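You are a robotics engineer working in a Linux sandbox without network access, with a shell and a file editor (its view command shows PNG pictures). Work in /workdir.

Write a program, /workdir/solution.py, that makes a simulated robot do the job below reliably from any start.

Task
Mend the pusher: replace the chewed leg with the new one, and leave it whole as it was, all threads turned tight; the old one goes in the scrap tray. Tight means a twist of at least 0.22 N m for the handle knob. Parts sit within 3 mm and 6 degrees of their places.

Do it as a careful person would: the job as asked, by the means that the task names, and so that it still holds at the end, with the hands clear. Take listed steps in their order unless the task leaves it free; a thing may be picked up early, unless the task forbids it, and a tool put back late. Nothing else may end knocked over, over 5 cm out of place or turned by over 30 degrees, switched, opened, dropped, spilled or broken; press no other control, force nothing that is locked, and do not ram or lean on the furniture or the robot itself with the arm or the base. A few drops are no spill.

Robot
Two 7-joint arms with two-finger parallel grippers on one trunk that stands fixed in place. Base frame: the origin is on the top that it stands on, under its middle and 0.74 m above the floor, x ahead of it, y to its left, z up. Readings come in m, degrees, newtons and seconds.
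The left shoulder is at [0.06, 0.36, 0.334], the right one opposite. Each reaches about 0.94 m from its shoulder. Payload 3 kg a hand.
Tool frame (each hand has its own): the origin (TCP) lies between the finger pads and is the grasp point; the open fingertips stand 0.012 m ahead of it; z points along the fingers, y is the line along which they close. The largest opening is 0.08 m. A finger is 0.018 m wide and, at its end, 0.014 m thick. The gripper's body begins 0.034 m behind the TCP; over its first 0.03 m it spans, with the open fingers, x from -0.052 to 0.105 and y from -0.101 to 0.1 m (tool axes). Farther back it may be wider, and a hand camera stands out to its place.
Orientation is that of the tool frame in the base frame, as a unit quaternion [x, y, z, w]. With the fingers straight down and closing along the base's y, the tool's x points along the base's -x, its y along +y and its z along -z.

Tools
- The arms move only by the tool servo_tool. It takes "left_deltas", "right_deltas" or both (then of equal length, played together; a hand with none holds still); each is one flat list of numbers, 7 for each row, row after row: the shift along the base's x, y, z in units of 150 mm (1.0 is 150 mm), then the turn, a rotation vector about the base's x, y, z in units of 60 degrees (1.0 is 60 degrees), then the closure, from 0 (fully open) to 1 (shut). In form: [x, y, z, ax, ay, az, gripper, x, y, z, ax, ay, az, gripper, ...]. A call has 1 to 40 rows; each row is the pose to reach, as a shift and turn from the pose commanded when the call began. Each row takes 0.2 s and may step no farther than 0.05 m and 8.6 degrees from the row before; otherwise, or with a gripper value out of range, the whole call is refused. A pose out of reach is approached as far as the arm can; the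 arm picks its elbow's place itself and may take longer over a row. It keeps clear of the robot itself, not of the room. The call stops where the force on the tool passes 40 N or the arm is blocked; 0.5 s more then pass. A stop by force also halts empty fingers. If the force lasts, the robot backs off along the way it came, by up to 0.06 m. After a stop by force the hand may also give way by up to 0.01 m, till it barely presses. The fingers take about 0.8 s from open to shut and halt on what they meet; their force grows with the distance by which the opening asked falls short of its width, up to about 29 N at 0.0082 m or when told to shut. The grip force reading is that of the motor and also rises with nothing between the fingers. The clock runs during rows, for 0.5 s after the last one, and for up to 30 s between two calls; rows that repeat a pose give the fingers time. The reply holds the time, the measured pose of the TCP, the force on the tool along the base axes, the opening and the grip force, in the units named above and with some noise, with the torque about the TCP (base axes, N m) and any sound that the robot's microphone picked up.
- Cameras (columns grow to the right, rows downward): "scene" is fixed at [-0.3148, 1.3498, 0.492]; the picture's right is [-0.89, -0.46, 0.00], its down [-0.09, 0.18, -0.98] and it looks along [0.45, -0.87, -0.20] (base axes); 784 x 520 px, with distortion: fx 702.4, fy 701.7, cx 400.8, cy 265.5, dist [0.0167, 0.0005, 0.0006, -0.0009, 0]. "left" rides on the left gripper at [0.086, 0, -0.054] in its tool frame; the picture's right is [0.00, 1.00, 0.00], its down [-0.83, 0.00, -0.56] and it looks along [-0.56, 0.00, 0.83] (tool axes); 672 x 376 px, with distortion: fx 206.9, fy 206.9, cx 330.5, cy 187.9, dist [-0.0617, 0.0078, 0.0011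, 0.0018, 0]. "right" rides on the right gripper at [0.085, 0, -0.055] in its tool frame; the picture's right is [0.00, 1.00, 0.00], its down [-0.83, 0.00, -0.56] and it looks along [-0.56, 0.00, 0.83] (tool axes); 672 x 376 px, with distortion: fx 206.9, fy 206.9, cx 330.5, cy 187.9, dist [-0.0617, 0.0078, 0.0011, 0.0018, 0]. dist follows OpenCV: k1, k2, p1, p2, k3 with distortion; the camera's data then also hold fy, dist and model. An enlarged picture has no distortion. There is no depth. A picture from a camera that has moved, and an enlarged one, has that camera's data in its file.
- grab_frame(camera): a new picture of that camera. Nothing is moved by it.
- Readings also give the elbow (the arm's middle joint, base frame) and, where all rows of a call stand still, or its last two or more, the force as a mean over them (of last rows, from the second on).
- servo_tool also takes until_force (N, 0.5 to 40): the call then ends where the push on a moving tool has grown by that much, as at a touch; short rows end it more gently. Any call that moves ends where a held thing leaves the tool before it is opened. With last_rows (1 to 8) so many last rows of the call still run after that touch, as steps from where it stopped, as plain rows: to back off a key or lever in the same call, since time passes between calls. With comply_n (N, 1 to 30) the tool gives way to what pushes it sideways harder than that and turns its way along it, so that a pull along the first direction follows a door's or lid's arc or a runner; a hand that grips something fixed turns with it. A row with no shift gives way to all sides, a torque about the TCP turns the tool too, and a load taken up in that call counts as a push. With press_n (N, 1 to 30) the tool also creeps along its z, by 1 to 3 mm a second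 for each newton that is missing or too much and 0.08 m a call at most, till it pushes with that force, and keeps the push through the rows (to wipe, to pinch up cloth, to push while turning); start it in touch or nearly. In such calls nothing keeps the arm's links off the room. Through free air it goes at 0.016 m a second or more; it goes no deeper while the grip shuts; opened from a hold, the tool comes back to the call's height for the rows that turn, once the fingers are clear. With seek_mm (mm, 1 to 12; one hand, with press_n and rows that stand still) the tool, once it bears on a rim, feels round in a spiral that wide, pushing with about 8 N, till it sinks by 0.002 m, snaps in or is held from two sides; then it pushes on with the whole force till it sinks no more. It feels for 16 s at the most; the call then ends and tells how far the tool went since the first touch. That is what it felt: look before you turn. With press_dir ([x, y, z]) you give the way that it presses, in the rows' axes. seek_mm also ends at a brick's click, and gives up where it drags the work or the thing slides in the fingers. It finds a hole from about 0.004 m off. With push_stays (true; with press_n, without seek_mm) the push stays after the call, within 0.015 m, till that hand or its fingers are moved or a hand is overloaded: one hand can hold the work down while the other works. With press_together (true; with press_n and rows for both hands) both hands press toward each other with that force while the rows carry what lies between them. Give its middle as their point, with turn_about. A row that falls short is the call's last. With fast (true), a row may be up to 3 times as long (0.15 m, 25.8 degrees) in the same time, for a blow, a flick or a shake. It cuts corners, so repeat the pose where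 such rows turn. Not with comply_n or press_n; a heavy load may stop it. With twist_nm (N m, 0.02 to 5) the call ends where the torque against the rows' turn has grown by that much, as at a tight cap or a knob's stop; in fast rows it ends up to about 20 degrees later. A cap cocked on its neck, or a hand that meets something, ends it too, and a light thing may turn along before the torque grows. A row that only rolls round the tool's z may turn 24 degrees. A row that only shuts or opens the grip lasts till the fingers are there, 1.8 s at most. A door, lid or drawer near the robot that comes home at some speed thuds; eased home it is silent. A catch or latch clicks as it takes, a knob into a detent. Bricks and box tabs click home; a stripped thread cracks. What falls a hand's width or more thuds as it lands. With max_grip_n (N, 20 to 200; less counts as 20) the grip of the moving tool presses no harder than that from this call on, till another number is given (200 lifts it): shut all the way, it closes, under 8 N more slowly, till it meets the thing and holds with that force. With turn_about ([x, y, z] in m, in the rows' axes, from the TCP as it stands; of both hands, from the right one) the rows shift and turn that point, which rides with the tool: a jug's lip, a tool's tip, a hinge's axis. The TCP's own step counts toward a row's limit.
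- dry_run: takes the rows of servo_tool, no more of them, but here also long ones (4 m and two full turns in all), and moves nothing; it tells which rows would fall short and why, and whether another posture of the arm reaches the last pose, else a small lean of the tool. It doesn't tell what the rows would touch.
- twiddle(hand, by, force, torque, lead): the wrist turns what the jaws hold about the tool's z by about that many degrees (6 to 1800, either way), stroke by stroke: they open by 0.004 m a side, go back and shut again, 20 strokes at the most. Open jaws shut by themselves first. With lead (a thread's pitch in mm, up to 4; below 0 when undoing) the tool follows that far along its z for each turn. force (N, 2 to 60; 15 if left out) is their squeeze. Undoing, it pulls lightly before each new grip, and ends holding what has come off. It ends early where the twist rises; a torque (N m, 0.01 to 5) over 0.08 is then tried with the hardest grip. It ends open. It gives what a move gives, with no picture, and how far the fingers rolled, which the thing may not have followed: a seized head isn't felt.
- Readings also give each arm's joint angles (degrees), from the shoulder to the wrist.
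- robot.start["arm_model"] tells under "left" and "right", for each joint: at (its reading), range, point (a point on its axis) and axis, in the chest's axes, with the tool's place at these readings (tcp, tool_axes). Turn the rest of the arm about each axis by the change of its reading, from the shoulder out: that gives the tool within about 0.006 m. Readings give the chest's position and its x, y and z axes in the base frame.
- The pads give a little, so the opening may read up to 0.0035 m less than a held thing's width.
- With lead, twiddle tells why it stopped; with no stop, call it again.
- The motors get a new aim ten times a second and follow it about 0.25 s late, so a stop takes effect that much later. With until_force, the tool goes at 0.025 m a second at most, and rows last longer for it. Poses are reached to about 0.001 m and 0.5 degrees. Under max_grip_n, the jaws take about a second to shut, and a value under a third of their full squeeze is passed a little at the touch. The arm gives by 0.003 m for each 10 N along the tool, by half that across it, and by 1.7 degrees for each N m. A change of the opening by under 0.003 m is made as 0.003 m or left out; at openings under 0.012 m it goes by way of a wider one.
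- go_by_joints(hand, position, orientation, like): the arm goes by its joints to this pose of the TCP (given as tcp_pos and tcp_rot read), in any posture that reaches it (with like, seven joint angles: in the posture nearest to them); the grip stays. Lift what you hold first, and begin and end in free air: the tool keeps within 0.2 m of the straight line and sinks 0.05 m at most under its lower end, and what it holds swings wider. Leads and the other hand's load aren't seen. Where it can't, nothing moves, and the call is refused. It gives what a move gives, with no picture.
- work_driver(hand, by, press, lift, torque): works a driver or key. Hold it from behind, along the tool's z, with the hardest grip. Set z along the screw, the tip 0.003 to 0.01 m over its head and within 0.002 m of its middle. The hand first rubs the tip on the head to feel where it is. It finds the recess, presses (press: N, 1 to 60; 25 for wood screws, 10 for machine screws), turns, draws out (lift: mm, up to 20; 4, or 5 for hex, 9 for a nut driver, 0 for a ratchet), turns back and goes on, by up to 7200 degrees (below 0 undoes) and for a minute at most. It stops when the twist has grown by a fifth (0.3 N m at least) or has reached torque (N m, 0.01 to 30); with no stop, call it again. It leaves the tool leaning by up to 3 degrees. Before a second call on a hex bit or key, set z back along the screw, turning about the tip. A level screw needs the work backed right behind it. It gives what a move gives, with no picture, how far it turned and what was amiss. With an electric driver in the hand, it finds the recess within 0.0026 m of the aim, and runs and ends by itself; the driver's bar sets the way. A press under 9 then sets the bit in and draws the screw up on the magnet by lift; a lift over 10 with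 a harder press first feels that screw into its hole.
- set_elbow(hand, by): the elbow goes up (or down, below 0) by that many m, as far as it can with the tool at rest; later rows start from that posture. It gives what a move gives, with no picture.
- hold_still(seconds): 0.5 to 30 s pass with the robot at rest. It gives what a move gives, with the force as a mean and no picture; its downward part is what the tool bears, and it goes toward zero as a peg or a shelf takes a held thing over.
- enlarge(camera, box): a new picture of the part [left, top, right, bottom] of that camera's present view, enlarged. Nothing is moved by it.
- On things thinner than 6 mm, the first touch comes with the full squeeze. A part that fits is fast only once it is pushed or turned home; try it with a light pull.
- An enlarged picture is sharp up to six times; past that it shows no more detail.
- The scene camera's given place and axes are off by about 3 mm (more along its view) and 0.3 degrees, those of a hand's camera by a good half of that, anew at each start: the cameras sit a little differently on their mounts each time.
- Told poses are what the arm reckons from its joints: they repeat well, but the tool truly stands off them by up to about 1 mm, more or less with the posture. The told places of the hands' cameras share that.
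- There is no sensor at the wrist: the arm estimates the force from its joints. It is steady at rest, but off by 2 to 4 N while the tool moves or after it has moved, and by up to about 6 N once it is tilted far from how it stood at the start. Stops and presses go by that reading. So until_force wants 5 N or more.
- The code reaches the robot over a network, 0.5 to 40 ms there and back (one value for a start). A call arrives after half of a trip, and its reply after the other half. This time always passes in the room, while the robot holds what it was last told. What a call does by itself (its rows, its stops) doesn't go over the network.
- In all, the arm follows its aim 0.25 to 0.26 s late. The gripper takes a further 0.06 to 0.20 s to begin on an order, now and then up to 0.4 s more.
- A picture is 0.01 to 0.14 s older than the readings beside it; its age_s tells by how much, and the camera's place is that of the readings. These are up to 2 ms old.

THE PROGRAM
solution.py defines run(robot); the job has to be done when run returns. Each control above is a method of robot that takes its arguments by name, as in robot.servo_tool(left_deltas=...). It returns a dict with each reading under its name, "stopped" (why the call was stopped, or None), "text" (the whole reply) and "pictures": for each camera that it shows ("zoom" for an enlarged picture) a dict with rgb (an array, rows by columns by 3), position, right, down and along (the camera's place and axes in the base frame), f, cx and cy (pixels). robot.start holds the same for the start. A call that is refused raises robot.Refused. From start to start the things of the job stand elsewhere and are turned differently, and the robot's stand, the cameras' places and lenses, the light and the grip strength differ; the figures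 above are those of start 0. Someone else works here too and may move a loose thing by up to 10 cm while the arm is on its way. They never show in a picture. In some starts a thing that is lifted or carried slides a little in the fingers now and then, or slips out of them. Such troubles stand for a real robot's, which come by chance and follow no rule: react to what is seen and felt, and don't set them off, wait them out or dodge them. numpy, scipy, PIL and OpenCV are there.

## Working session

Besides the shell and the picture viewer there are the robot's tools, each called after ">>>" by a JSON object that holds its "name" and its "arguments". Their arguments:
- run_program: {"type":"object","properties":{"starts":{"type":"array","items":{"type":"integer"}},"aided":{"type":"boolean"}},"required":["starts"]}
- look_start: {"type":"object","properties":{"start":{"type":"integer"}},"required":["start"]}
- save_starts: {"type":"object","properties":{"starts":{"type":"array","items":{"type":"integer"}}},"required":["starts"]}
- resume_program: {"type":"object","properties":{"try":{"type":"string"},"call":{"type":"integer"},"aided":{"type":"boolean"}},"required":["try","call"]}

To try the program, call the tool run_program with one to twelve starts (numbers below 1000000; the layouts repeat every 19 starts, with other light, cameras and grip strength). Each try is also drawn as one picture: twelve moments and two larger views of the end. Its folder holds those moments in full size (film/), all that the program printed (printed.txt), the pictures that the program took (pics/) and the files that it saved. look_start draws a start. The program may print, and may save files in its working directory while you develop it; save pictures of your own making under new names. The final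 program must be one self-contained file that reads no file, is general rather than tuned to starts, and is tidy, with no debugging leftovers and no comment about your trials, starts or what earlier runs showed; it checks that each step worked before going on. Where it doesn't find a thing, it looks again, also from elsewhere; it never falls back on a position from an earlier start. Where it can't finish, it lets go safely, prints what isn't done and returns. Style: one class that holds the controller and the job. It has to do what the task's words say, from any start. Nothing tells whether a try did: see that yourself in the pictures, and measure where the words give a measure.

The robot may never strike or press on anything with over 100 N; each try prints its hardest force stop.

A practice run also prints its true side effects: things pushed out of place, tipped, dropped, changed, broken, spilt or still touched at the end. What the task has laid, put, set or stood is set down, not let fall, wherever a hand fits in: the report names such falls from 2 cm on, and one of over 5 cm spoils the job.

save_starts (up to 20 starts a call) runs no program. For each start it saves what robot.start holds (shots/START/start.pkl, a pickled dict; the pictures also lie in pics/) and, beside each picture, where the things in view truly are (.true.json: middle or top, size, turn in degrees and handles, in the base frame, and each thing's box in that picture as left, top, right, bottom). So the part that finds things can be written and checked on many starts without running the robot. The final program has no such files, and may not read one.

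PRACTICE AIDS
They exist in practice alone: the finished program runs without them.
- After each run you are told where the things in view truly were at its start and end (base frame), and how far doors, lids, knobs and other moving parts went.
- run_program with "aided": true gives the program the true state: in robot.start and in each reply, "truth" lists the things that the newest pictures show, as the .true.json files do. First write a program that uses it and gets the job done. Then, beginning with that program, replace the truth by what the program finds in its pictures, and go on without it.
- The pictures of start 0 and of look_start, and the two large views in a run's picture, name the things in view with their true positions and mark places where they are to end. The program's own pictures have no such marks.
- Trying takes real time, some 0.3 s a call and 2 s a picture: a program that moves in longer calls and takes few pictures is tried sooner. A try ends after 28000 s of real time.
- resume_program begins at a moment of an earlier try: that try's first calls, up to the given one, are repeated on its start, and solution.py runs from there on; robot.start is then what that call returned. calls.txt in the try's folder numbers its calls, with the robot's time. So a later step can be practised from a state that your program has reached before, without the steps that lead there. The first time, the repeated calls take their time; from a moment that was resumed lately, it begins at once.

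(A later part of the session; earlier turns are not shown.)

```bash
cd /workdir && sed -n 1,420p src/c_job.py
```

```text
KNOBS = ("first knob", "second knob")
BARS = ("riser", "handle")
LEGS = ("old leg", "new leg")
# How each thing is taken: the TCP's height over its foot and offsets along it, its width between
# the pads, the jaws' opening, and the height over its seat from which it is put in.
GRIPS = {
    "sole": SimpleNamespace(z=0.12, offsets=(0.0,), width=0.022, opening=0.05, entry=0.0),
    "handle": SimpleNamespace(z=0.066, offsets=(0.027,), width=0.022, opening=0.05, entry=0.03),
    "riser": SimpleNamespace(z=0.029, offsets=(0.034,), width=0.03, opening=0.05, entry=0.056),
    **dict.fromkeys(LEGS, SimpleNamespace(
        z=0.0435, offsets=(0.022, 0.045, 0.065, 0.085), width=0.013, opening=0.031, entry=0.035)),
    **dict.fromkeys(KNOBS, SimpleNamespace(
        z=0.026, offsets=(0.0,), width=0.033, opening=0.046, entry=0.02))}
# The turns about its length, in degrees, in which a bar can rest on the bare table.
RESTS = {"handle": (0, 94, 180), "riser": (0, 90),
         **dict.fromkeys(LEGS, (0, 90, 180, -39, -90, -124))}
TOPPLED = 60  # degrees of that turn from which it takes both hands to stand a bar up
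WORKPLACE = ((-0.06, -0.55), (0.7, 0.5))  # corners of the part of the table that is searched

# Leeway of a fit along and about a thing's own axes, in m and radians.
STANDING = (0.02, 0.02, 0.0007, 0.002, 0.002, 0.3)
IN_HAND = (0.004, 0.0007, 0.002, 0.005, 0.03, 0.005)
KNOB_IN_HAND = (0.003, 0.003, 0.001, 0.005, 0.005, 0.5)
SEATED = (0.002, 0.002, 0.004, 0.002, 0.02, 0.02)
KNOB_SEATED = (0.0005, 0.0005, 0.005, 0.002, 0.002, 0.5)
FALLEN = (0.01, 0.01, 0.01, 0.3, 0.3, 0.4)
MOUNT = (0.0015, 0.0015, 0.0015, 0.003, 0.003, 0.003)
SURE, LIKELY = 0.5, 0.33  # shares of a thing's edges that a picture has to bear out

PITCH = 0.00125
THREAD = 2150  # degrees from a knob's seat to the end of its thread
FREE = THREAD + 150  # and to where it has surely come off
SWING = 54  # degrees that the hand can turn each way before its body meets the handle
TURNING_HEIGHT = 0.0225  # of the TCP over a knob's foot: the pads cover its whole head
LEANS = (-35, 55)  # degrees that the hand can lean with its fingertips on the table
TIGHT = 0.45  # N m, with the margin that the coarse torque reading calls for

# Points on a hand's body, camera and wrist in its tool frame; and these with the fingertips.
BODY = np.array([(x, y, -0.034) for x in (-0.025, 0, 0.025) for y in np.linspace(-0.1, 0.1, 11)]
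                + [(x, y, -0.045) for x in (-0.052, 0.06, 0.09) for y in (-0.018, 0.018)]
                + [(0.105, y, -0.058) for y in (-0.018, 0.018)]
                + [(x, y, -0.1) for x in (-0.03, 0.03) for y in np.linspace(-0.1, 0.1, 7)]
                + [(*xy, z) for xy in circle(0, 0, 0.07, 8) for z in (-0.13, -0.19)])
UNDERSIDE = np.vstack([BODY, [(0, y, 0.012) for y in np.linspace(-0.036, 0.036, 7)]])


def hand_points(opening):
    """The underside of a hand whose fingers stand this far apart."""
    return np.vstack([BODY, [(x, side * (opening / 2 + y), z) for x in (-0.009, 0.009) for side in (-1, 1)
                             for y, z in ((0, 0.012), (0.014, 0.012), (0.017, -0.01), (0.028, -0.03))]])


def grip_on(name, yaw, along):
    """The tool's pose in the frame of a thing that it takes."""
    return frame(yaw=yaw) @ frame(x=along, z=GRIPS[name].z) @ DOWN


def grip_across(name, roll, along, depth=0.012):
    """A frame for taking a bar from so many degrees round from its top, and its width there."""
    spots = spots_on(SHAPES[name])
    _, ys, zs = carry(rolled(roll), spots[abs(spots[:, 0] - along) < 0.011]).T
    z = max(zs.max() - depth, zs.min() + min(0.016, np.ptp(zs) / 2 + 0.004))
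    ys = ys[zs > z - 0.013]
    return rolled(-roll) @ frame(along, (ys.min() + ys.max()) / 2, z), np.ptp(ys)


def lookalikes(name, pose):
    """All poses in which a part looks as it does in this one."""
    turns = [frame(), frame(yaw=180)] if name in BARS else [frame()]
    if name == "riser":
        turns += [turn @ frame(z=0.026) @ rolled(180) for turn in turns]
    return [pose @ turn for turn in turns]


def upright(pose):
    return frame(*pose[:2, 3], 0, heading(pose))


def levelled(tool):
    return frame(*tool[:3, 3], heading(tool)) @ DOWN


def leaning(degrees):
    """A tool with its fingers down that leans about its closing line, camera up."""
    return DOWN @ nudge([0, 0, 0, 0, np.radians(degrees), 0])


def roll_of(up):
    """By how many degrees a direction in a bar's frame lies round its length from its top."""
    return np.degrees(np.arctan2(up[1], up[2]))


def righted(local):
    """The cost and pose of a held knob at the hand's best lean: upright, or else on its side."""
    poses = [leaning(lean) @ local for lean in np.linspace(*LEANS, 19)]
    costs = np.interp([tilt(pose) for pose in poses], (0, 20, 30, 90, 105, 180), (0, 3, 13, 8, 12, 14))
    return costs.min(), poses[costs.argmin()]


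def fallen_grips(name, pose):
    """Tool poses for taking a part as it lies, each with the width there and a cost."""
    if name in KNOBS:
        head, top = carry(pose, np.array([0, 0, 0.018])), pose[:3, 2]
        for yaw, lean in product(azimuth(top) + np.arange(0, 360, 30), np.linspace(*LEANS, 7)):
            tool = frame(*head, yaw) @ leaning(lean)
            if abs(top @ tool[:3, 1]) < 0.3:
                yield tool, GRIPS[name].width, righted(np.linalg.inv(tool) @ pose)[0] + 0.01 * abs(lean)
        return
    roll = roll_of(pose[2])
    for along, depth, camera in product((0, 0.02, -0.02, 0.075, -0.075, 0.09, -0.09),
                                        (0.018, 0.009, 0), (1, -1)):
        place, width = grip_across(name, roll, along, depth)
        grip = place @ frame(yaw=90 - 90 * camera) @ DOWN
        if width < 0.062 and not within(SHAPES[name], carry(grip, BODY), 0.008).any():
            # A bar that has to change hands is taken by an end, with the camera outward.
            cost = 30 * abs(along * camera - 0.02)
            if abs(roll) > TOPPLED:
                cost = (6 + cost) * (along * camera < 0.08)
            yield pose @ grip, width, cost + np.interp(depth, (0, 0.009, 0.018), (1.5, 0.4, 0))


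def raised(pose, height):
    return frame(z=height) @ pose


def helix(pose, degrees, step, pitch):
    """Poses that turn a downward tool counterclockwise from above, rising by pitch each turn."""
    turns = np.linspace(0, degrees, int(np.ceil(abs(degrees) / step)) + 1)[1:]
    return [pose @ frame(z=-pitch * turn / 360, yaw=-turn) for turn in turns]


def heights_under(heights, poses, points):
    """By how much a height map stands above the points, at each of the poses."""
    world = points @ np.swapaxes(poses[:, :3, :3], 1, 2) + poses[:, None, :3, 3]
    i = np.clip(np.round((world[..., 0] - MAP_X[0]) / CELL), 0, len(MAP_X) - 1).astype(int)
    j = np.clip(np.round((world[..., 1] - MAP_Y[0]) / CELL), 0, len(MAP_Y) - 1).astype(int)
    return heights[i, j] - world[..., 2]


def widened(heights, margin):
    size = 2 * round(margin / CELL) + 1
    return cv2.dilate(heights, cv2.getStructuringElement(cv2.MORPH_ELLIPSE, (size, size)))


def crowding(heights, poses, points):
    """A cost for each pose: 10 or more where the points would touch, less where they come near."""
    cost = np.zeros(len(poses))
    for margin, weight in ((0.005, 10), (0.015, 1.5), (0.03, 0.3)):
        hits = heights_under(widened(heights, margin), poses, points) > 0.003
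        cost += weight * (hits.any(axis=1) + 3 * hits.mean(axis=1))
    return cost


def cheapest_path(first, last, cost):
    """Close-set (x, y, angle) from first to last, bowed so that cost(paths) comes out least."""
    def paths(bows, count):
        share = np.linspace(0, 1, count)[:, None]
        return first + share * (last - first) + np.sin(np.pi * share * (1, 2, 3)) @ bows

    noise = np.random.default_rng(0).standard_normal((7, 150, 3, 3))
    elite, spread = np.zeros((1, 3, 3)), np.outer((1, 0.5, 0.3), (0.13, 0.13, 40))
    for draw in noise * np.linspace(0.2, 1.4, 150)[:, None, None]:
        trials = np.concatenate([elite, elite.mean(axis=0) + spread * draw])
        elite = trials[np.argsort(cost(paths(trials, 40)))[:12]]
        spread = 0.3 * spread + elite.std(axis=0)
    return paths(elite[0], 120)


class PusherMender:
    """Takes the pusher apart, swaps its leg and puts it together again, one hand at a time."""

    def __init__(self, robot):
        self.robot = robot
        self.state = robot.start
        self.base = {h: np.array(robot.start["arm_model"][h]["point"][0][:2]) for h in HANDS}
        self.aim = {hand: self.tool(hand) for hand in HANDS}
        self.opening = dict.fromkeys(HANDS, 0.08)
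        self.mount = dict.fromkeys(HANDS, np.eye(4))
        self.parked = set()
        self.hand = "left"
        # Each known thing rests on a holder (None for the table, a hand, or the sole) at a pose.
        self.holder, self.local = {}, {}
        self.taken = np.eye(4)  # the load's pose in the tool frame when the fingers closed
        self.width = 0.0  # and their gap
        self.unwound = dict.fromkeys(KNOBS, 0.0)  # degrees from the seat
        self.axis = np.zeros(2)  # where the hand turns a knob
        self.home = []  # the pusher's own place, once it has been moved from there
        self.lost = set()  # things that may not be where, or stand as, they are thought to
        self.setbacks = []  # the hands that met them, in the present step
        self.chance = np.random.default_rng(0)
        self.bare = np.zeros(GRID.shape[:2], bool)
        self.clutter = np.zeros(GRID.shape[:2], np.float32)

    # ---- What is where

    def tool(self, hand):
        pose = frame(*self.state[hand + "_tcp_pos"])
        pose[:3, :3] = Rotation.from_quat(self.state[hand + "_tcp_rot"]).as_matrix()
        return pose

    def reading(self, name):
        return self.state[f"{self.hand}_{name}"]

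    def pose(self, name):
        if name is None:
            return np.eye(4)
        if name in HANDS:
            return self.tool(name)
        return self.pose(self.holder[name]) @ self.local[name]

    def put(self, name, holder, pose):
        self.holder[name], self.local[name] = holder, np.linalg.inv(self.pose(holder)) @ pose

    def held(self):
        return next((name for name in self.holder if self.holder[name] == self.hand), None)

    def root(self, name):
        return "sole" if self.holder[name] == "sole" else name

    def group(self, name):
        return [name] + [part for part in self.holder if self.holder[part] == name]

    def model(self, name):
        """A thing and what rides on it, as (shape, pose) in its own frame."""
        return [(SHAPES[part], np.eye(4) if part == name else self.local[part])
                for part in self.group(name)]

    def scene(self, without=()):
        return [(SHAPES[name], self.pose(name)) for name in self.holder if name not in without]

    def footprint(self, name, rest=np.eye(4)):
        """Points all over the underside of a thing that has this pose."""
        boxes = [carry(rest @ pose, piece.corners) for shape, pose in self.model(name) for piece in shape]
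        bottom, points = min(corners[:, 2].min() for corners in boxes), []
        for corners in boxes:
            xs, ys = (np.linspace(a, b, int((b - a) / 0.016) + 2)
                      for a, b in zip(corners.min(axis=0)[:2], corners.max(axis=0)))
            points += [(x, y, bottom) for x in xs for y in ys]
        points = np.array(points)
        outermost = points[np.argsort(-np.linalg.norm((points - points.mean(axis=0)) * (0.1, 1, 0), axis=1))]
        return outermost[np.unique(np.round(outermost / 0.012), axis=0, return_index=True)[1]]

    def heights(self, without=(), robot=True):
        """A height map of all that stands on the table."""
        heights = self.clutter.copy()
        for shape, pose in self.scene([*without, *(self.group(self.held()) if self.held() else ())]):
            for piece in shape:
                corners = carry(pose, piece.corners)
                cells = np.round((corners[:, 1::-1] - (MAP_Y[0], MAP_X[0])) / CELL).astype(np.int32)
                layer = cv2.fillConvexPoly(np.zeros_like(heights), cv2.convexHull(cells), corners[:, 2].max())
                # The thin studs are widened, lest they pass between the points that stand for a hand.
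                heights = np.maximum(heights, widened(layer, 0.008 * (piece.colour == GREY)))
        return np.where(robot & self.robot_cells(0), np.float32(0.6), heights)

    def robot_cells(self, margin):
        """The map's cells under the arms' feet and the post between them."""
        discs = [(self.base[hand], 0.095) for hand in HANDS] + [((0, 0), 0.055)]
        return np.any([np.linalg.norm(GRID[..., :2] - centre, axis=-1) < radius + margin
                       for centre, radius in discs], axis=0)

    # ---- Moving

    def bearing(self, hand, xy):
        return azimuth(self.base[hand] - xy)

    def wrist(self, hand, poses):
        """The last joint's angle at tool poses with the fingers down."""
        return wrap(SIDE[hand] * (heading(poses) - self.bearing(hand, poses[..., :2, 3])), -225)

    def with_wrist(self, hand, x, y, z, wrist):
        bearing = self.bearing(hand, np.stack([x, y], axis=-1))
        return frame(x, y, z, bearing + SIDE[hand] * wrist) @ DOWN

    def strain(self, hand, poses):
        """A cost for each tool pose: 10 or more where the arm is at or past its limits."""
        wrists = poses[:, :2, 3] - 0.2 * poses[:, :2, 2]
        reach, other, post = (np.linalg.norm(wrists - centre, axis=1)
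                              for centre in (self.base[hand], self.base[OTHER[hand]], 0))
        outward = ((wrists - self.base[hand]) * poses[:, :2, 2]).sum(axis=1) / reach
        return (np.interp(reach, (0, 0.265, 0.28, 0.3, 0.34, 0.38, 0.42, 0.68, 0.75, 0.79, 1.2),
                          (99, 30, 9, 4, 2.5, 0.8, 0, 0.3, 2, 30, 99))
                + np.interp(other, (0, 0.17, 0.21, 0.25, 0.3), (99, 30, 4, 1, 0))
                + np.interp(post, (0, 0.1, 0.125, 0.17, 0.22), (99, 30, 3, 0.7, 0))
                + np.interp(outward, (0.05, 0.25, 0.5), (0, 4, 20))
                + np.interp(poses[:, 0, 3], (-0.3, 0, 0.07), (99, 10, 0))
                + np.interp(self.wrist(hand, poses), (-208, -198, -175, 75, 105, 117),
                            (30, 1.5, 0, 0, 1.5, 30)))

    def rows_along(self, path, start, goal, step):
        """Poses along a path, a servo row apart, whose lean goes over from start's to goal's."""
        moves = np.diff(path, axis=0)
        cost = np.maximum(np.linalg.norm(moves[:, :3], axis=1) / step, abs(moves[:, 3]) / 7.8)
        leans = [offset(levelled(end), end) for end in (start, goal)]
        cost = np.r_[0, np.cumsum(cost + 1e-6)]
        count = int(np.ceil(cost[-1] + np.degrees(np.linalg.norm(leans[1] - leans[0])) / 3))
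        return [frame(*(np.interp(share * cost[-1], cost, axis) for axis in path.T)) @ DOWN
                @ nudge(leans[0] + share * (leans[1] - leans[0]))
                for share in np.arange(1, count + 1) / count]

    def straight(self, start, goal, step=0.04):
        turn = wrap(heading(goal) - heading(start))
        path = np.array([[*start[:3, 3], heading(start)], [*goal[:3, 3], heading(start) + turn]])
        return self.rows_along(path, start, goal, step)

    def route(self, start, goal, load=None, grip=None):
        """Poses from start to goal, round or over what is in the way; a load is carried low."""
        hand, points, floor = self.hand, UNDERSIDE, min(0.16, max(start[2, 3], goal[2, 3]))
        if load:
            points = np.vstack([points, carry(DOWN, self.footprint(load, DOWN @ np.linalg.inv(grip)))])
        points = np.unique(np.vstack([carry(np.linalg.inv(levelled(end)) @ end, points).round(3)
                                      for end in (start, goal)]), axis=0)
        floor = points[:, 2].max() if load else floor
        heights = self.heights(self.group(load) if load else (), robot=False)
        wide, robot = widened(heights, 0.02), np.float32(self.robot_cells(0.01))

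        def lay_out(paths):
            poses = self.with_wrist(hand, *paths[..., :2].reshape(-1, 2).T, 0, paths[..., 2].ravel())
            yaw = np.unwrap(heading(poses).reshape(paths.shape[:-1]), period=360)
            steps = np.hypot(np.linalg.norm(np.diff(paths[..., :2], axis=-2), axis=-1),
                             0.002 * np.diff(yaw))
            return poses, yaw, steps

        def cost(paths):
            poses, yaw, steps = lay_out(paths)
            climb = np.maximum(heights_under(wide, poses, points).max(axis=1) - floor, 0)
            bumps = (heights_under(robot, poses, points) > 0.5).sum(axis=1)
            rate = 1 + self.strain(hand, poses) + (40 if load else 5) * climb + 4 * bumps
            rate = rate.reshape(yaw.shape)
            return ((rate[:, 1:] + rate[:, :-1]) * steps).sum(axis=1) + 99 * (
                abs(paths[..., 2] + 45).max(axis=1) > 170)

        path = cheapest_path(*(np.r_[end[:2, 3], self.wrist(hand, end)] for end in (start, goal)), cost)
        poses, yaw, steps = lay_out(path)
        way = np.r_[0, np.cumsum(steps)]
        need = np.where(np.minimum(way, way[-1] - way) < 0.03,
                        *(heights_under(level, poses, points).max(axis=1) + margin
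                          for level, margin in ((widened(heights, 0.005), 0.008), (wide, 0.016))))
        need = np.maximum(need, floor)
        need[[0, -1]] = np.maximum(need[[0, -1]], (start[2, 3], goal[2, 3]))
        z = (need - (1.2 if load else 0.6) * abs(way[:, None] - way)).max(axis=1)
        path = np.vstack([[*start[:3, 3], yaw[0]], np.column_stack([path[:, :2], z, yaw]),
                          [*goal[:3, 3], yaw[-1]]])
        return self.rows_along(path, start, goal, 0.03 if load else 0.045)

    def deltas(self, poses, openings):
        aim, rows, turn = self.aim[self.hand], [], np.zeros(3)
        for pose, opening in zip(poses, openings):
            short = Rotation.from_matrix(pose[:3, :3] @ aim[:3, :3].T).as_rotvec(degrees=True)
            long = short * (1 - 360 / max(np.linalg.norm(short), 1e-9))
            turn = min((short, long), key=lambda way: np.linalg.norm(way - turn) - 1e-3 * (way is short))
            rows += [*(pose[:3, 3] - aim[:3, 3]) / 0.15, *turn / 60, 1 - opening / 0.08]
        return {self.hand + "_deltas": [float(value) for value in rows]}

    def reachable(self, poses):
        poses = poses[::-int(np.ceil(len(poses) / 40))][::-1]
        try:
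            reply = self.robot.dry_run(**self.deltas(poses, [0.05] * len(poses)))
        except self.robot.Refused:
            return False
        return "fall short" not in reply["text"]

    def servo(self, poses, openings=None, **options):
        """Run the working hand through poses. True if a stop asked for in options ended that."""
        hand, load = self.hand, self.held()
        openings = openings or [self.opening[hand]] * len(poses)
        self.parked.discard(hand)
        for first in range(0, len(poses), 40):
            rows = slice(first, first + 40)
            self.state = self.robot.servo_tool(**self.deltas(poses[rows], openings[rows]), **options)
            self.opening[hand] = openings[rows][-1]
            aim, tool = poses[rows][-1], self.tool(hand)
            error = offset(aim, tool)
            astray = max(np.linalg.norm(error[:3]) / 0.004, np.linalg.norm(error[3:]) / 0.05)
            known = not (astray > 1 or self.state["stopped"] or "press_n" in options)
            self.aim[hand] = aim @ nudge(0.25 * error) if known else tool
            if load and (self.reading("finger_gap") < self.width - 0.0055
                         or "left the tool" in (self.state["stopped"] or "")):
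                self.put(load, None, upright(self.pose(load)))
                self.lost.add(load)
                raise RuntimeError(f"the {load} slipped out of the fingers")
            if options and self.state["stopped"]:
                return True
            if not options and (astray > 2 or self.state["stopped"]):
                raise RuntimeError(f"the {hand} hand was stopped: {self.state['stopped']}")
        return False

    def move(self, goal, step=0.04, **options):
        return self.servo(self.straight(self.aim[self.hand], goal, step), **options)

    def travel(self, goal):
        load = self.held()
        poses = self.route(self.aim[self.hand], goal, load, load and np.linalg.inv(self.local[load]))
        if not self.reachable(poses):
            raise RuntimeError(f"the {self.hand} hand has no way to {goal[:3, 3].round(2)}")
        self.servo(poses)

    def set_jaws(self, opening):
        self.servo([self.aim[self.hand]], [opening])

    def use(self, hand):
        """Make this the working hand, with the other one out of its way."""
        self.hand = OTHER[hand]
        self.park()
        self.hand = hand

    def park(self):
        if self.hand not in self.parked:
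            x, y = self.base[self.hand] + (0.22, SIDE[self.hand] * 0.43)
            self.rise(0.2)
            self.travel(self.with_wrist(self.hand, x, y, 0.4, -45))
            self.parked.add(self.hand)

    def rise(self, height):
        aim = self.aim[self.hand]
        if aim[2, 3] < height:
            self.move(raised(aim, height - aim[2, 3]))

    def untwist(self):
        """With the tool at rest in free air, bring a strayed elbow or wrist back into line."""
```

```bash
cd /workdir && sed -n 420,860p src/c_job.py
```

```text
        """With the tool at rest in free air, bring a strayed elbow or wrist back into line."""
        hand, aim, joints = self.hand, self.aim[self.hand], self.reading("joint angles")
        if abs(joints[2]) > 25 or abs(joints[4]) > 100:
            like = [-SIDE[hand] * wrap(self.bearing(hand, aim[:2, 3]) + 180),
                    joints[1] * np.cos(np.radians(joints[2])), 0, joints[3], 0,
                    joints[5] * np.cos(np.radians(joints[4])), self.wrist(hand, aim)]
            with suppress(self.robot.Refused):
                self.state = self.robot.go_by_joints(
                    hand=hand, position=aim[:3, 3].tolist(), like=[float(angle) for angle in like],
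                    orientation=Rotation.from_matrix(aim[:3, :3]).as_quat().tolist())
                self.aim[hand] = self.tool(hand)

    # ---- Looking

    def look(self):
        picture = self.robot.grab_frame(camera=self.hand)["pictures"][self.hand]
        return make_view(picture, self.tool(self.hand), self.reading("finger_gap"),
                         self.mount[self.hand])

    def best_fit(self, views, name, guesses, slack, reaches):
        """Fit a thing from each guess; gives the best pose and how well it is borne out."""
        scene, others = self.model(name), self.scene(self.group(name))
        return max((fit(views, scene, others, guess, slack, reaches)[:2] for guess in guesses),
                   key=lambda result: result[1])

    def variants(self, name, pose):
        """The turns of a pose that only a close fit can tell apart."""
        if name in KNOBS:
            return [pose @ frame(yaw=yaw) for yaw in (0, 24, -24)]
        return [pose, pose @ frame(yaw=180)] if name in LEGS else [pose]

    def places(self, views, name, rest, radius, count):
        """Where a thing that rests on the table like this may be, this far round where it was."""
        last = self.pose(name)
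        others = self.scene(self.group(name))
        low, high = (np.clip(last[:2, 3].clip(*WORKPLACE) + side, *WORKPLACE) for side in (-radius, radius))
        yaws = heading(last) + (np.arange(-36, 36, 18) if name in KNOBS else np.arange(-90, 90, 5))
        return search([masked(view, others, 1) for view in views],
                      [(shape, rest @ seat) for shape, seat in self.model(name)], low, high, yaws, count)

    def seek(self, views, name, radius):
        """Search the views for a thing that stands on the table."""
        guesses = [guess for place in self.places(views, name, frame(), radius, 3)
                   for guess in self.variants(name, place)]
        pose, support = self.best_fit(views, name, guesses, STANDING, (9, 5, 3, 2))
        if support > LIKELY:
            self.put(name, None, pose)
        return support > LIKELY

    def refit(self, name, views):
        """Follow a standing thing that may have shifted a little; False if it is not seen there."""
        last = upright(self.pose(name))
        pose, support = self.best_fit(views, name, self.variants(name, last), STANDING, (8, 4, 2, 2))
        seen = support > np.interp(self.shift(name, last, pose), (0.004, 0.012), (LIKELY, SURE))
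        if seen:
            self.put(name, None, pose)
        return seen

    def find(self, name, view, leeway=0.015):
        """Bring a standing thing's pose up to date; it is a setback if the thing has moved far."""
        last = upright(self.pose(name))
        if not self.refit(name, [view]) and not self.seek([view], name, 0.12):
            self.lost.add(name)
            raise RuntimeError(f"the {name} is out of sight")
        if self.shift(name, last, self.pose(name)) > leeway:
            raise RuntimeError(f"the {name} is not where it was")

    def shift(self, name, before, after):
        """How far a thing's farthest moved point has gone between two standing poses."""
        step = offset(before, after)
        return np.linalg.norm(step[:2]) + (0 if name in KNOBS else 0.1 * abs(step[5]))

    def locate(self, views, name, radius):
        """Search the views for a part that may lie anyhow, this far round where it was."""
        last, others, shape = self.pose(name), self.scene([name]), SHAPES[name]
        spots = spots_on(shape)
        middle = spots[:, 2].max() / 2
        ground = widened(self.heights([name], robot=False), 0.005)
        room = np.float32(self.bare & ~self.robot_cells(0))
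        ceiling = room * (widened(ground, 0.03) + (0.04 if name in KNOBS else 0.09))
        ceiling *= np.linalg.norm(GRID[..., :2] - last[:2, 3], axis=-1) < radius
        seat = self.pose("sole") @ SEATS[name] @ frame(z=0.008 * (name in KNOBS))

        def merit(pose, support):
            """A fit's support, less for floating, sinking in or lying among other things."""
            if self.seated(name, pose):
                return support + 0.1
            points = carry(pose, spots)
            hover = -heights_under(ground, pose[None], spots).max()
            overlap = sum(within(other, carry(np.linalg.inv(at), points), -0.003).mean()
                          for other, at in others)
            among = (heights_under(room, upright(pose)[None], spots * (1, 0, 0)) == 0).mean()
            return support - 50 * max(hover - 0.002, -0.002 - points[:, 2].min(), 0) - overlap - among

        fits = [self.best_fit(views, name, self.variants(name, guess)[:3 if name in KNOBS else 1],
                              FALLEN, (7, 4, 3, 2))
                for guess in [seat] + search_fallen(views, shape, others, ceiling)]
        for rest in [grounded(shape, rolled(roll) @ frame(z=-middle)) for roll in RESTS.get(name, ())]:
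            for place in self.places(views, name, rest, radius, 2):
                for guess in self.variants(name, place):
                    pose, support, _ = fit(views, [(shape, rest)], others, guess, STANDING, (9, 5, 3, 2))
                    fits.append((pose @ rest, support + 0.1))
        pose, support = max(fits, key=lambda result: merit(*result))
        if merit(pose, support) < 0.45:
            return False
        self.put(name, None, max(lookalikes(name, pose), key=lambda alike: np.vdot(alike, last)))
        return True

    def seated(self, name, pose):
        """Whether a part at this pose sits on its seat; a knob may be anywhere on its thread."""
        seat = self.pose("sole") @ SEATS[name]
        step = min((offset(seat, alike) for alike in lookalikes(name, pose)), key=np.linalg.norm)
        if name in KNOBS:
            askew = tilt(pose) > 12 or not -0.003 < step[2] < 0.012
        else:
            askew = np.linalg.norm(step[3:]) > 0.06 or abs(step[2]) > 0.003
        return not askew and np.linalg.norm(step[:2]) < 0.004

    def take_stock(self, views):
        """Follow the standing things near these views, in case they have been pushed."""
        middle = np.mean([view.camera[:2, 3] for view in views], axis=0)
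        for name in [name for name in SHAPES if self.holder[name] is None and name not in self.lost]:
            if np.linalg.norm(self.pose(name)[:2, 3] - middle) < 0.27 and not self.refit(name, views):
                self.seek(views, name, 0.07)

    def hunt(self, name):
        """Look for a lost thing from near where it was, or failing that over the whole workplace."""
        look_for = self.seek if name in ("sole", "tray") else self.locate
        for _ in range(3):
            spot = upright(self.pose(name))
            self.use(min(HANDS, key=lambda hand: self.reluctance(hand) + self.strain(
                hand, self.with_wrist(hand, *spot[:3, 3], -45)[None])[0]))
            views = self.views_round(spot)
            self.take_stock(views)
            if not look_for(views, name, 0.2):
                if not look_for(self.overview(), name, 1.0):
                    break
            elif np.linalg.norm((self.pose(name) - spot)[:2, 3]) < 0.1:
                return
        raise RuntimeError(f"the {name} is nowhere to be seen")

    def peek(self, name, goal):
        """Look past the load at the thing that it is to go into, from beside its goal."""
        load = self.held()
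        above = raised(goal, 0.1 - goal[2, 3]) @ np.linalg.inv(self.taken)
        poses = np.array([above @ frame(0.035, y) for y in (0.06, -0.06)])
        heights = self.heights()
        cost = (self.effort(self.hand, poses, heights)
                + crowding(heights, poses @ self.taken, self.footprint(load)))
        self.travel(poses[cost.argmin()])
        view = self.look()
        self.see_in_hand(load, view)
        self.find(name, view)

    def views_round(self, pose):
        """Three near views from all sides, taken above the nearest spot that the arm has room at."""
        spots = GRID[::2, ::2, :2].reshape(-1, 2)
        cost = (20 * np.linalg.norm(spots - pose[:2, 3], axis=1) + 99 * (spots[:, 0] > 0.42)
                + self.strain(self.hand, self.with_wrist(self.hand, *spots.T, 0, -45)))
        views = []
        for wrist in (-165, -45, 70):
            self.travel(self.with_wrist(self.hand, *spots[cost.argmin()], 0.21, wrist))
            views.append(self.look())
        return views

    def overview(self):
        """High views of the whole workplace by the working hand."""
        views = []
        self.rise(0.25)
        for y, yaw in ((0.19, 90), (0.19, 0), (-0.17, 0), (-0.17, -90)):
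            self.travel(frame(0.38, SIDE[self.hand] * y, 0.36, SIDE[self.hand] * yaw) @ DOWN)
            views.append(self.look())
        return views

    def survey(self):
        """Find the pusher, the tray and the new leg, and map what else is on the table."""
        self.holder.clear()
        for self.hand in HANDS:
            self.rise(0.38)
        outer, inner = sorted(HANDS, key=lambda hand: -SIDE[hand] * self.aim[hand][1, 3])
        self.hand = inner
        self.move(frame(0.45, SIDE[inner] * 0.15, 0.38, heading(self.aim[inner])) @ DOWN)
        self.use(inner)
        views = self.overview()
        for name in ("sole", "tray", "new leg"):
            self.put(name, None, frame(0.3))
            if name == "sole":
                for part in SEATS.keys() - {"sole", "new leg"}:
                    self.holder[part], self.local[part] = "sole", SEATS[part]
            if not self.seek(views, name, 1.0):
                self.use(outer if self.hand == inner else inner)
                views = self.overview()
                if not self.seek(views, name, 1.0):
                    raise RuntimeError(f"the {name} is nowhere to be seen")
        self.map_table(views)

    def map_table(self, views):
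        """Mark the bare table; take small things on it as low, large ones as rising slopes."""
        views = [masked(view, self.scene(), 3) for view in views]
        match, seen = evidence(views, GRID, TABLE)
        apart = CELL * ndimage.distance_transform_edt(top_view(self.scene(), MAP_X, MAP_Y)[0] == 0)
        wide = (match * seen > 0.5).any(axis=0) | ((apart < 0.09) & ~seen.any(axis=0))
        patches, _ = ndimage.label(ndimage.binary_opening(ndimage.binary_closing(wide), iterations=2))
        wide = patches == np.bincount(patches[patches > 0]).argmax()
        row = np.arange(len(MAP_X))[:, None]
        last_bare = np.maximum.accumulate(np.where(wide, row, -1), axis=0)
        slope = np.minimum(0.012 + 1.5 * CELL * (row - last_bare), 0.28)
        small = ndimage.binary_opening(unlike_table(views, GRID + (0, 0, 0.016)), np.ones((2, 2)))
        self.bare = ndimage.binary_opening(wide & ~(small & (apart > 0.04)), iterations=2)
        self.clutter = np.float32(np.where(wide, 0.025, slope)
                                  * (~self.bare & (last_bare >= 0) & ~self.robot_cells(0.05)))

    def calibrate(self, hand):
        """Find a hand camera's true seat from three views of the pusher round one spot."""
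        self.use(hand)
        views = self.views_round(self.pose("sole"))
        self.find("sole", views[0])
        pose, support, mount = fit(views, self.model("sole"), self.scene(self.group("sole")),
                                   upright(self.pose("sole")), STANDING, (6, 3, 2, 2), MOUNT)
        if support < SURE:
            raise RuntimeError("the views of the pusher do not agree")
        self.mount[self.hand] = self.mount[self.hand] @ mount
        scars = [self.scars(views, pose @ SEATS[leg]) for leg in ("old leg", "good leg")]
        self.put("sole", None, pose)
        if scars[1] > scars[0]:
            self.put("sole", None, pose @ frame(yaw=180))
            for knob in KNOBS:
                self.local[knob] = self.local[knob] @ frame(yaw=180)

    def scars(self, views, leg):
        """The share of a leg's top that the saw has marked black."""
        points = carry(leg, np.array([(x, 0.002 * y, 0.043) for x in np.arange(-0.085, 0.085, 0.001)
                                      for y in (-1, 1)]))
        match, seen = evidence(views, points[None], ORANGE)
        for shown, view in zip(seen, views):
            eye = view.camera[:3, 3]
            shown &= cast(self.scene(), eye, points - eye)[0] > 0.97
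        return (seen & (match < 0.3)).sum() / max(seen.sum(), 1)

    def see_in_hand(self, name, view):
        """Fit the held thing, which may have slid or tipped between the pads."""
        tool, slack = self.tool(self.hand), KNOB_IN_HAND if name in KNOBS else IN_HAND
        guesses = self.variants(name, tool @ self.taken)[:3 if name in KNOBS else 1]
        pose, support = self.best_fit([view], name, guesses, slack, (10, 5, 3, 2))
        if support < SURE:
            guesses = [tool @ nudge([x, 0, z, 0, lean, 0]) @ self.taken for x in (-0.012, 0, 0.012)
                       for z in (0, 0.004) for lean in (-0.12, 0, 0.12)]
            pose, support = self.best_fit([view], name, guesses, slack, (20, 10, 5, 3, 2))
        if support < LIKELY:
            self.lost.add(name)
            raise RuntimeError(f"the {name} does not sit well in the hand")
        self.put(name, self.hand, pose)

    def see_seated(self, name, view):
        """Fit a part where it sits on the sole; gives its step from its proper seat."""
        seat = self.pose("sole") @ SEATS[name]
        guesses = self.variants(name, self.pose(name)) if name in KNOBS else [seat]
        pose, support = self.best_fit([view], name, guesses,
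                                      KNOB_SEATED if name in KNOBS else SEATED, (8, 4, 2, 2))
        if support < LIKELY:
            self.lost.add(name)
            raise RuntimeError(f"the {name} is not on the pusher")
        self.put(name, "sole", pose)
        return offset(seat, pose)

    def check_seated(self, name):
        view = self.look()
        self.find("sole", view, leeway=1.0)
        return self.see_seated(name, view)

    # ---- Choosing

    def free_spots(self, name, rest=np.eye(4)):
        """Places on the bare table for a thing that is to rest like this, with a cost for each."""
        heights = np.maximum(self.heights(self.group(name)), np.float32(0.02) * ~self.bare)
        spots = GRID[::4, ::4][widened(heights, 0.025)[::4, ::4] == 0]
        turns = np.array([0]) if name in KNOBS else np.arange(-180, 180, 15)
        here = self.pose(name)
        poses = frame(spots[:, :1], spots[:, 1:2], 0, heading(here) + turns).reshape(-1, 4, 4)
        cost = crowding(heights, poses, self.footprint(name, rest))
        cost += np.tile(0.003 * abs(turns), len(spots))
        cost += 3 * np.linalg.norm(poses[:, :2, 3] - here[:2, 3], axis=1)
        cost += heights_under(widened(np.float32(~self.bare), 0.08), poses, np.zeros((1, 3)))[:, 0]
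        cost += np.interp(np.linalg.norm(poses[:, :2, 3], axis=1), (0.15, 0.21, 0.26), (8, 1, 0))
        elbow_room = 0.175 if name == "handle" else 0.075
        keep_off = [(self.pose(other), elbow_room) for other in {"sole", "tray", "new leg"} - {name}]
        # A leg that slips at its seat falls beside it, and the hand needs room to take it there.
        for pose, radius in keep_off + [(self.pose("sole") @ frame(y=-0.08), 0.07)]:
            cost += 40 * np.maximum(radius - np.linalg.norm(poses[:, :2, 3] - pose[:2, 3], axis=1), 0)
        return poses, cost

    def choose(self, name, goals, costs, onto=None):
        """The easiest hand, grip and goal for moving a thing, or None if there is no way."""
        # A part that is to be fitted is taken near its middle, a seated leg clear of the studs.
        offsets = GRIPS[name].offsets[:1 if onto == "sole" else 3 if self.holder[name] == "sole" else 4]
        if self.held():
            grips = [(self.hand, np.linalg.inv(self.local[name]), 0)]
            if onto == "sole" and not self.well_held(name):
                return None
        else:
            here = self.heights(self.group(self.root(name)))
            grips = [(hand, grip_on(name, yaw, along), 25 * along + self.reluctance(hand))
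                     for hand in HANDS for along in offsets
                     for yaw in range(0, 360, 18 if name in KNOBS else 180)]
            grips = [(hand, grip, cost + self.effort(hand, (self.pose(name) @ grip)[None], here)[0])
                     for hand, grip, cost in grips]
            grips = sorted(grips, key=lambda option: option[2])[:12]
        there = self.heights(self.group(name) + (self.group(onto) if onto and name not in KNOBS else []))
        keep = np.argsort(costs)[:2500]
        goals, costs, options = goals[keep], costs[keep], []
        for hand, grip, cost in grips:
            total = cost + costs + self.effort(hand, goals @ grip, there)
            options += [(total[i] + 2 * rank, hand, grip, goals[i])
                        for rank, i in enumerate(np.argsort(total)[:4])]
        for cost, hand, grip, goal in sorted(options, key=lambda option: option[0])[:16]:
            if cost < 25:
                self.use(hand)
                if self.reachable(self.errand(name, grip, goal)):
                    return SimpleNamespace(grip=grip, goal=goal, cost=cost)
        return None

    def reluctance(self, hand):
        """The cost of changing hands, and of a hand's setbacks in the present step."""
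        return 0.7 * (hand != self.hand) + 3 * max(self.setbacks.count(hand) - 1, 0)

    def well_held(self, name):
        """Whether the load hangs level and near its middle, as it must for a close fit."""
        local = self.local[name]
        return abs(local[0, 3]) < GRIPS[name].offsets[0] + 0.012 and -local[2, 2] > np.cos(0.06)

    def effort(self, hand, poses, heights):
        return self.strain(hand, poses) + crowding(heights, poses, UNDERSIDE)

    def errand(self, name, grip, goal):
        """The poses that the working hand would pass in bringing a thing to a goal."""
        start, poses = self.aim[self.hand], []
        if not self.held():
            take = self.pose(name) @ grip
            poses, start = self.route(start, raised(take, 0.07)) + [take] * 3, raised(take, 0.05)
        return poses + self.route(start, raised(goal @ grip, 0.04), name, grip) + [goal @ grip]

    # ---- Taking and putting

    def pick(self, name, grip):
        """Look at a thing from just above, take it and lift it clear."""
        style, root = GRIPS[name], self.root(name)
        self.opening[self.hand] = 0.08
        self.travel(raised(self.pose(name) @ grip, 0.07))
        self.untwist()
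        view, before = self.look(), self.pose(name)
        self.find(root, view)
        if root != name:
            self.see_seated(name, view)
        if name == "old leg" and root != name and self.scars([view], self.pose(name)) < 0.05:
            raise RuntimeError("this leg shows no saw marks")
        pose = self.pose(name)
        pose = frame(*pose[:3, 3], heading(before if name in KNOBS else pose))
        self.opening[self.hand] = style.opening
        self.close_in(name, pose @ grip, 0.025)
        self.check_gap(name)
        self.take(name, np.linalg.inv(grip) @ frame(yaw=heading(self.pose(name)) - heading(pose)))
        self.move(raised(self.aim[self.hand], style.entry if root != name else 0.012), 0.008)
        self.see_in_hand(name, self.look())
        self.lost.discard(name)

    def close_in(self, name, tool, height):
        """Feel the way down round a thing from this height and shut the fingers on it."""
        self.lost.add(name)
        self.move(raised(tool, height))
        if self.move(tool, 0.005, until_force=9) and (self.tool(self.hand) - tool)[2, 3] > 0.004:
            raise RuntimeError(f"the fingers landed on the {name}")
        self.set_jaws(0)

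    def take(self, name, local):
        self.holder[name], self.local[name], self.taken = self.hand, local, local
        self.width = self.reading("finger_gap")

    def check_gap(self, name):
        if abs(self.reading("finger_gap") - GRIPS[name].width) > 0.004:
            raise RuntimeError(f"the fingers missed the {name}")

    def lower(self, goal, force=7):
        """Go down until the load bears on something; gives how far short of the goal that is."""
        if not self.move(raised(goal, 0.006), 0.004, until_force=force):
            self.move(raised(goal, -0.005), 0.002, until_force=force)
        return self.tool(self.hand)[2, 3] - goal[2, 3]

    def release(self, name, holder, pose):
        self.put(name, holder, pose)
        self.set_jaws(max(GRIPS[name].opening, self.width + 0.013))
        self.move(raised(self.aim[self.hand], 0.07))
        self.opening[self.hand] = 0.08

    def set_down(self, name, goal, onto=None):
        """Stand the held thing on the table, or in the tray."""
        if onto:
            inside = np.linalg.inv(self.pose(onto)) @ goal
            self.peek(onto, goal)
            goal = upright(self.pose(onto)) @ inside
        tool, doubtful = goal @ np.linalg.inv(self.local[name]), name in self.lost
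        self.travel(raised(tool, 0.04 if onto or doubtful else 0.015))
        if abs(self.lower(tool, 12 if doubtful else 7)) > 0.006 and not doubtful:
            self.lost.add(name)
            raise RuntimeError(f"the {name} did not come to stand")
        self.release(name, onto, goal)

    def insert(self, name, goal):
        """Line the held part up with its seat by eye and slide it down into it."""
        style = GRIPS[name]
        seat = np.linalg.inv(self.pose("sole")) @ goal
        for x, y in ((0, 0), (0, 0), (1, 0), (-1, 0), (0, -1), (0, 1), (2, 0), (-2, 0)):
            shift = (x, y - 2.5 * (name in LEGS))
            if name in BARS:
                self.peek("sole", self.pose("sole") @ seat)
            self.travel(raised(self.seat_pose(name, seat, shift), style.entry + 0.004))
            for _ in range(3):
                view = self.look()
                self.see_in_hand(name, view)
                if not self.well_held(name):
                    raise RuntimeError(f"the {name} has shifted in the fingers")
                if name not in BARS:
                    self.find("sole", view)
                goal = self.seat_pose(name, seat, shift)
                step = offset(self.tool(self.hand), raised(goal, style.entry))
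                self.move(raised(goal, style.entry), 0.01)
                if np.linalg.norm(step[:2]) + 0.1 * np.linalg.norm(step[3:]) < 0.003:
                    break
            if name in LEGS:
                # It comes down beside the sole and is laid flat against it before its lugs enter.
                self.move(raised(goal, 0.023), 0.004, until_force=7)
                goal = self.seat_pose(name, seat, (x, 1.5))
                self.move(raised(goal, (self.tool(self.hand) - goal)[2, 3] + 0.001), 0.001)
            if abs(self.lower(raised(goal, 0.008 * (name in KNOBS)))) < 0.003:
                return
            self.move(raised(goal, style.entry), 0.01)
        raise RuntimeError(f"the {name} does not go in")

    def seat_pose(self, name, seat, shift):
        """The tool pose that puts the held part on its seat, or so many mm beside it."""
        seat = upright(self.pose("sole")) @ frame(*0.001 * np.array(shift)) @ seat
        if name not in KNOBS:
```

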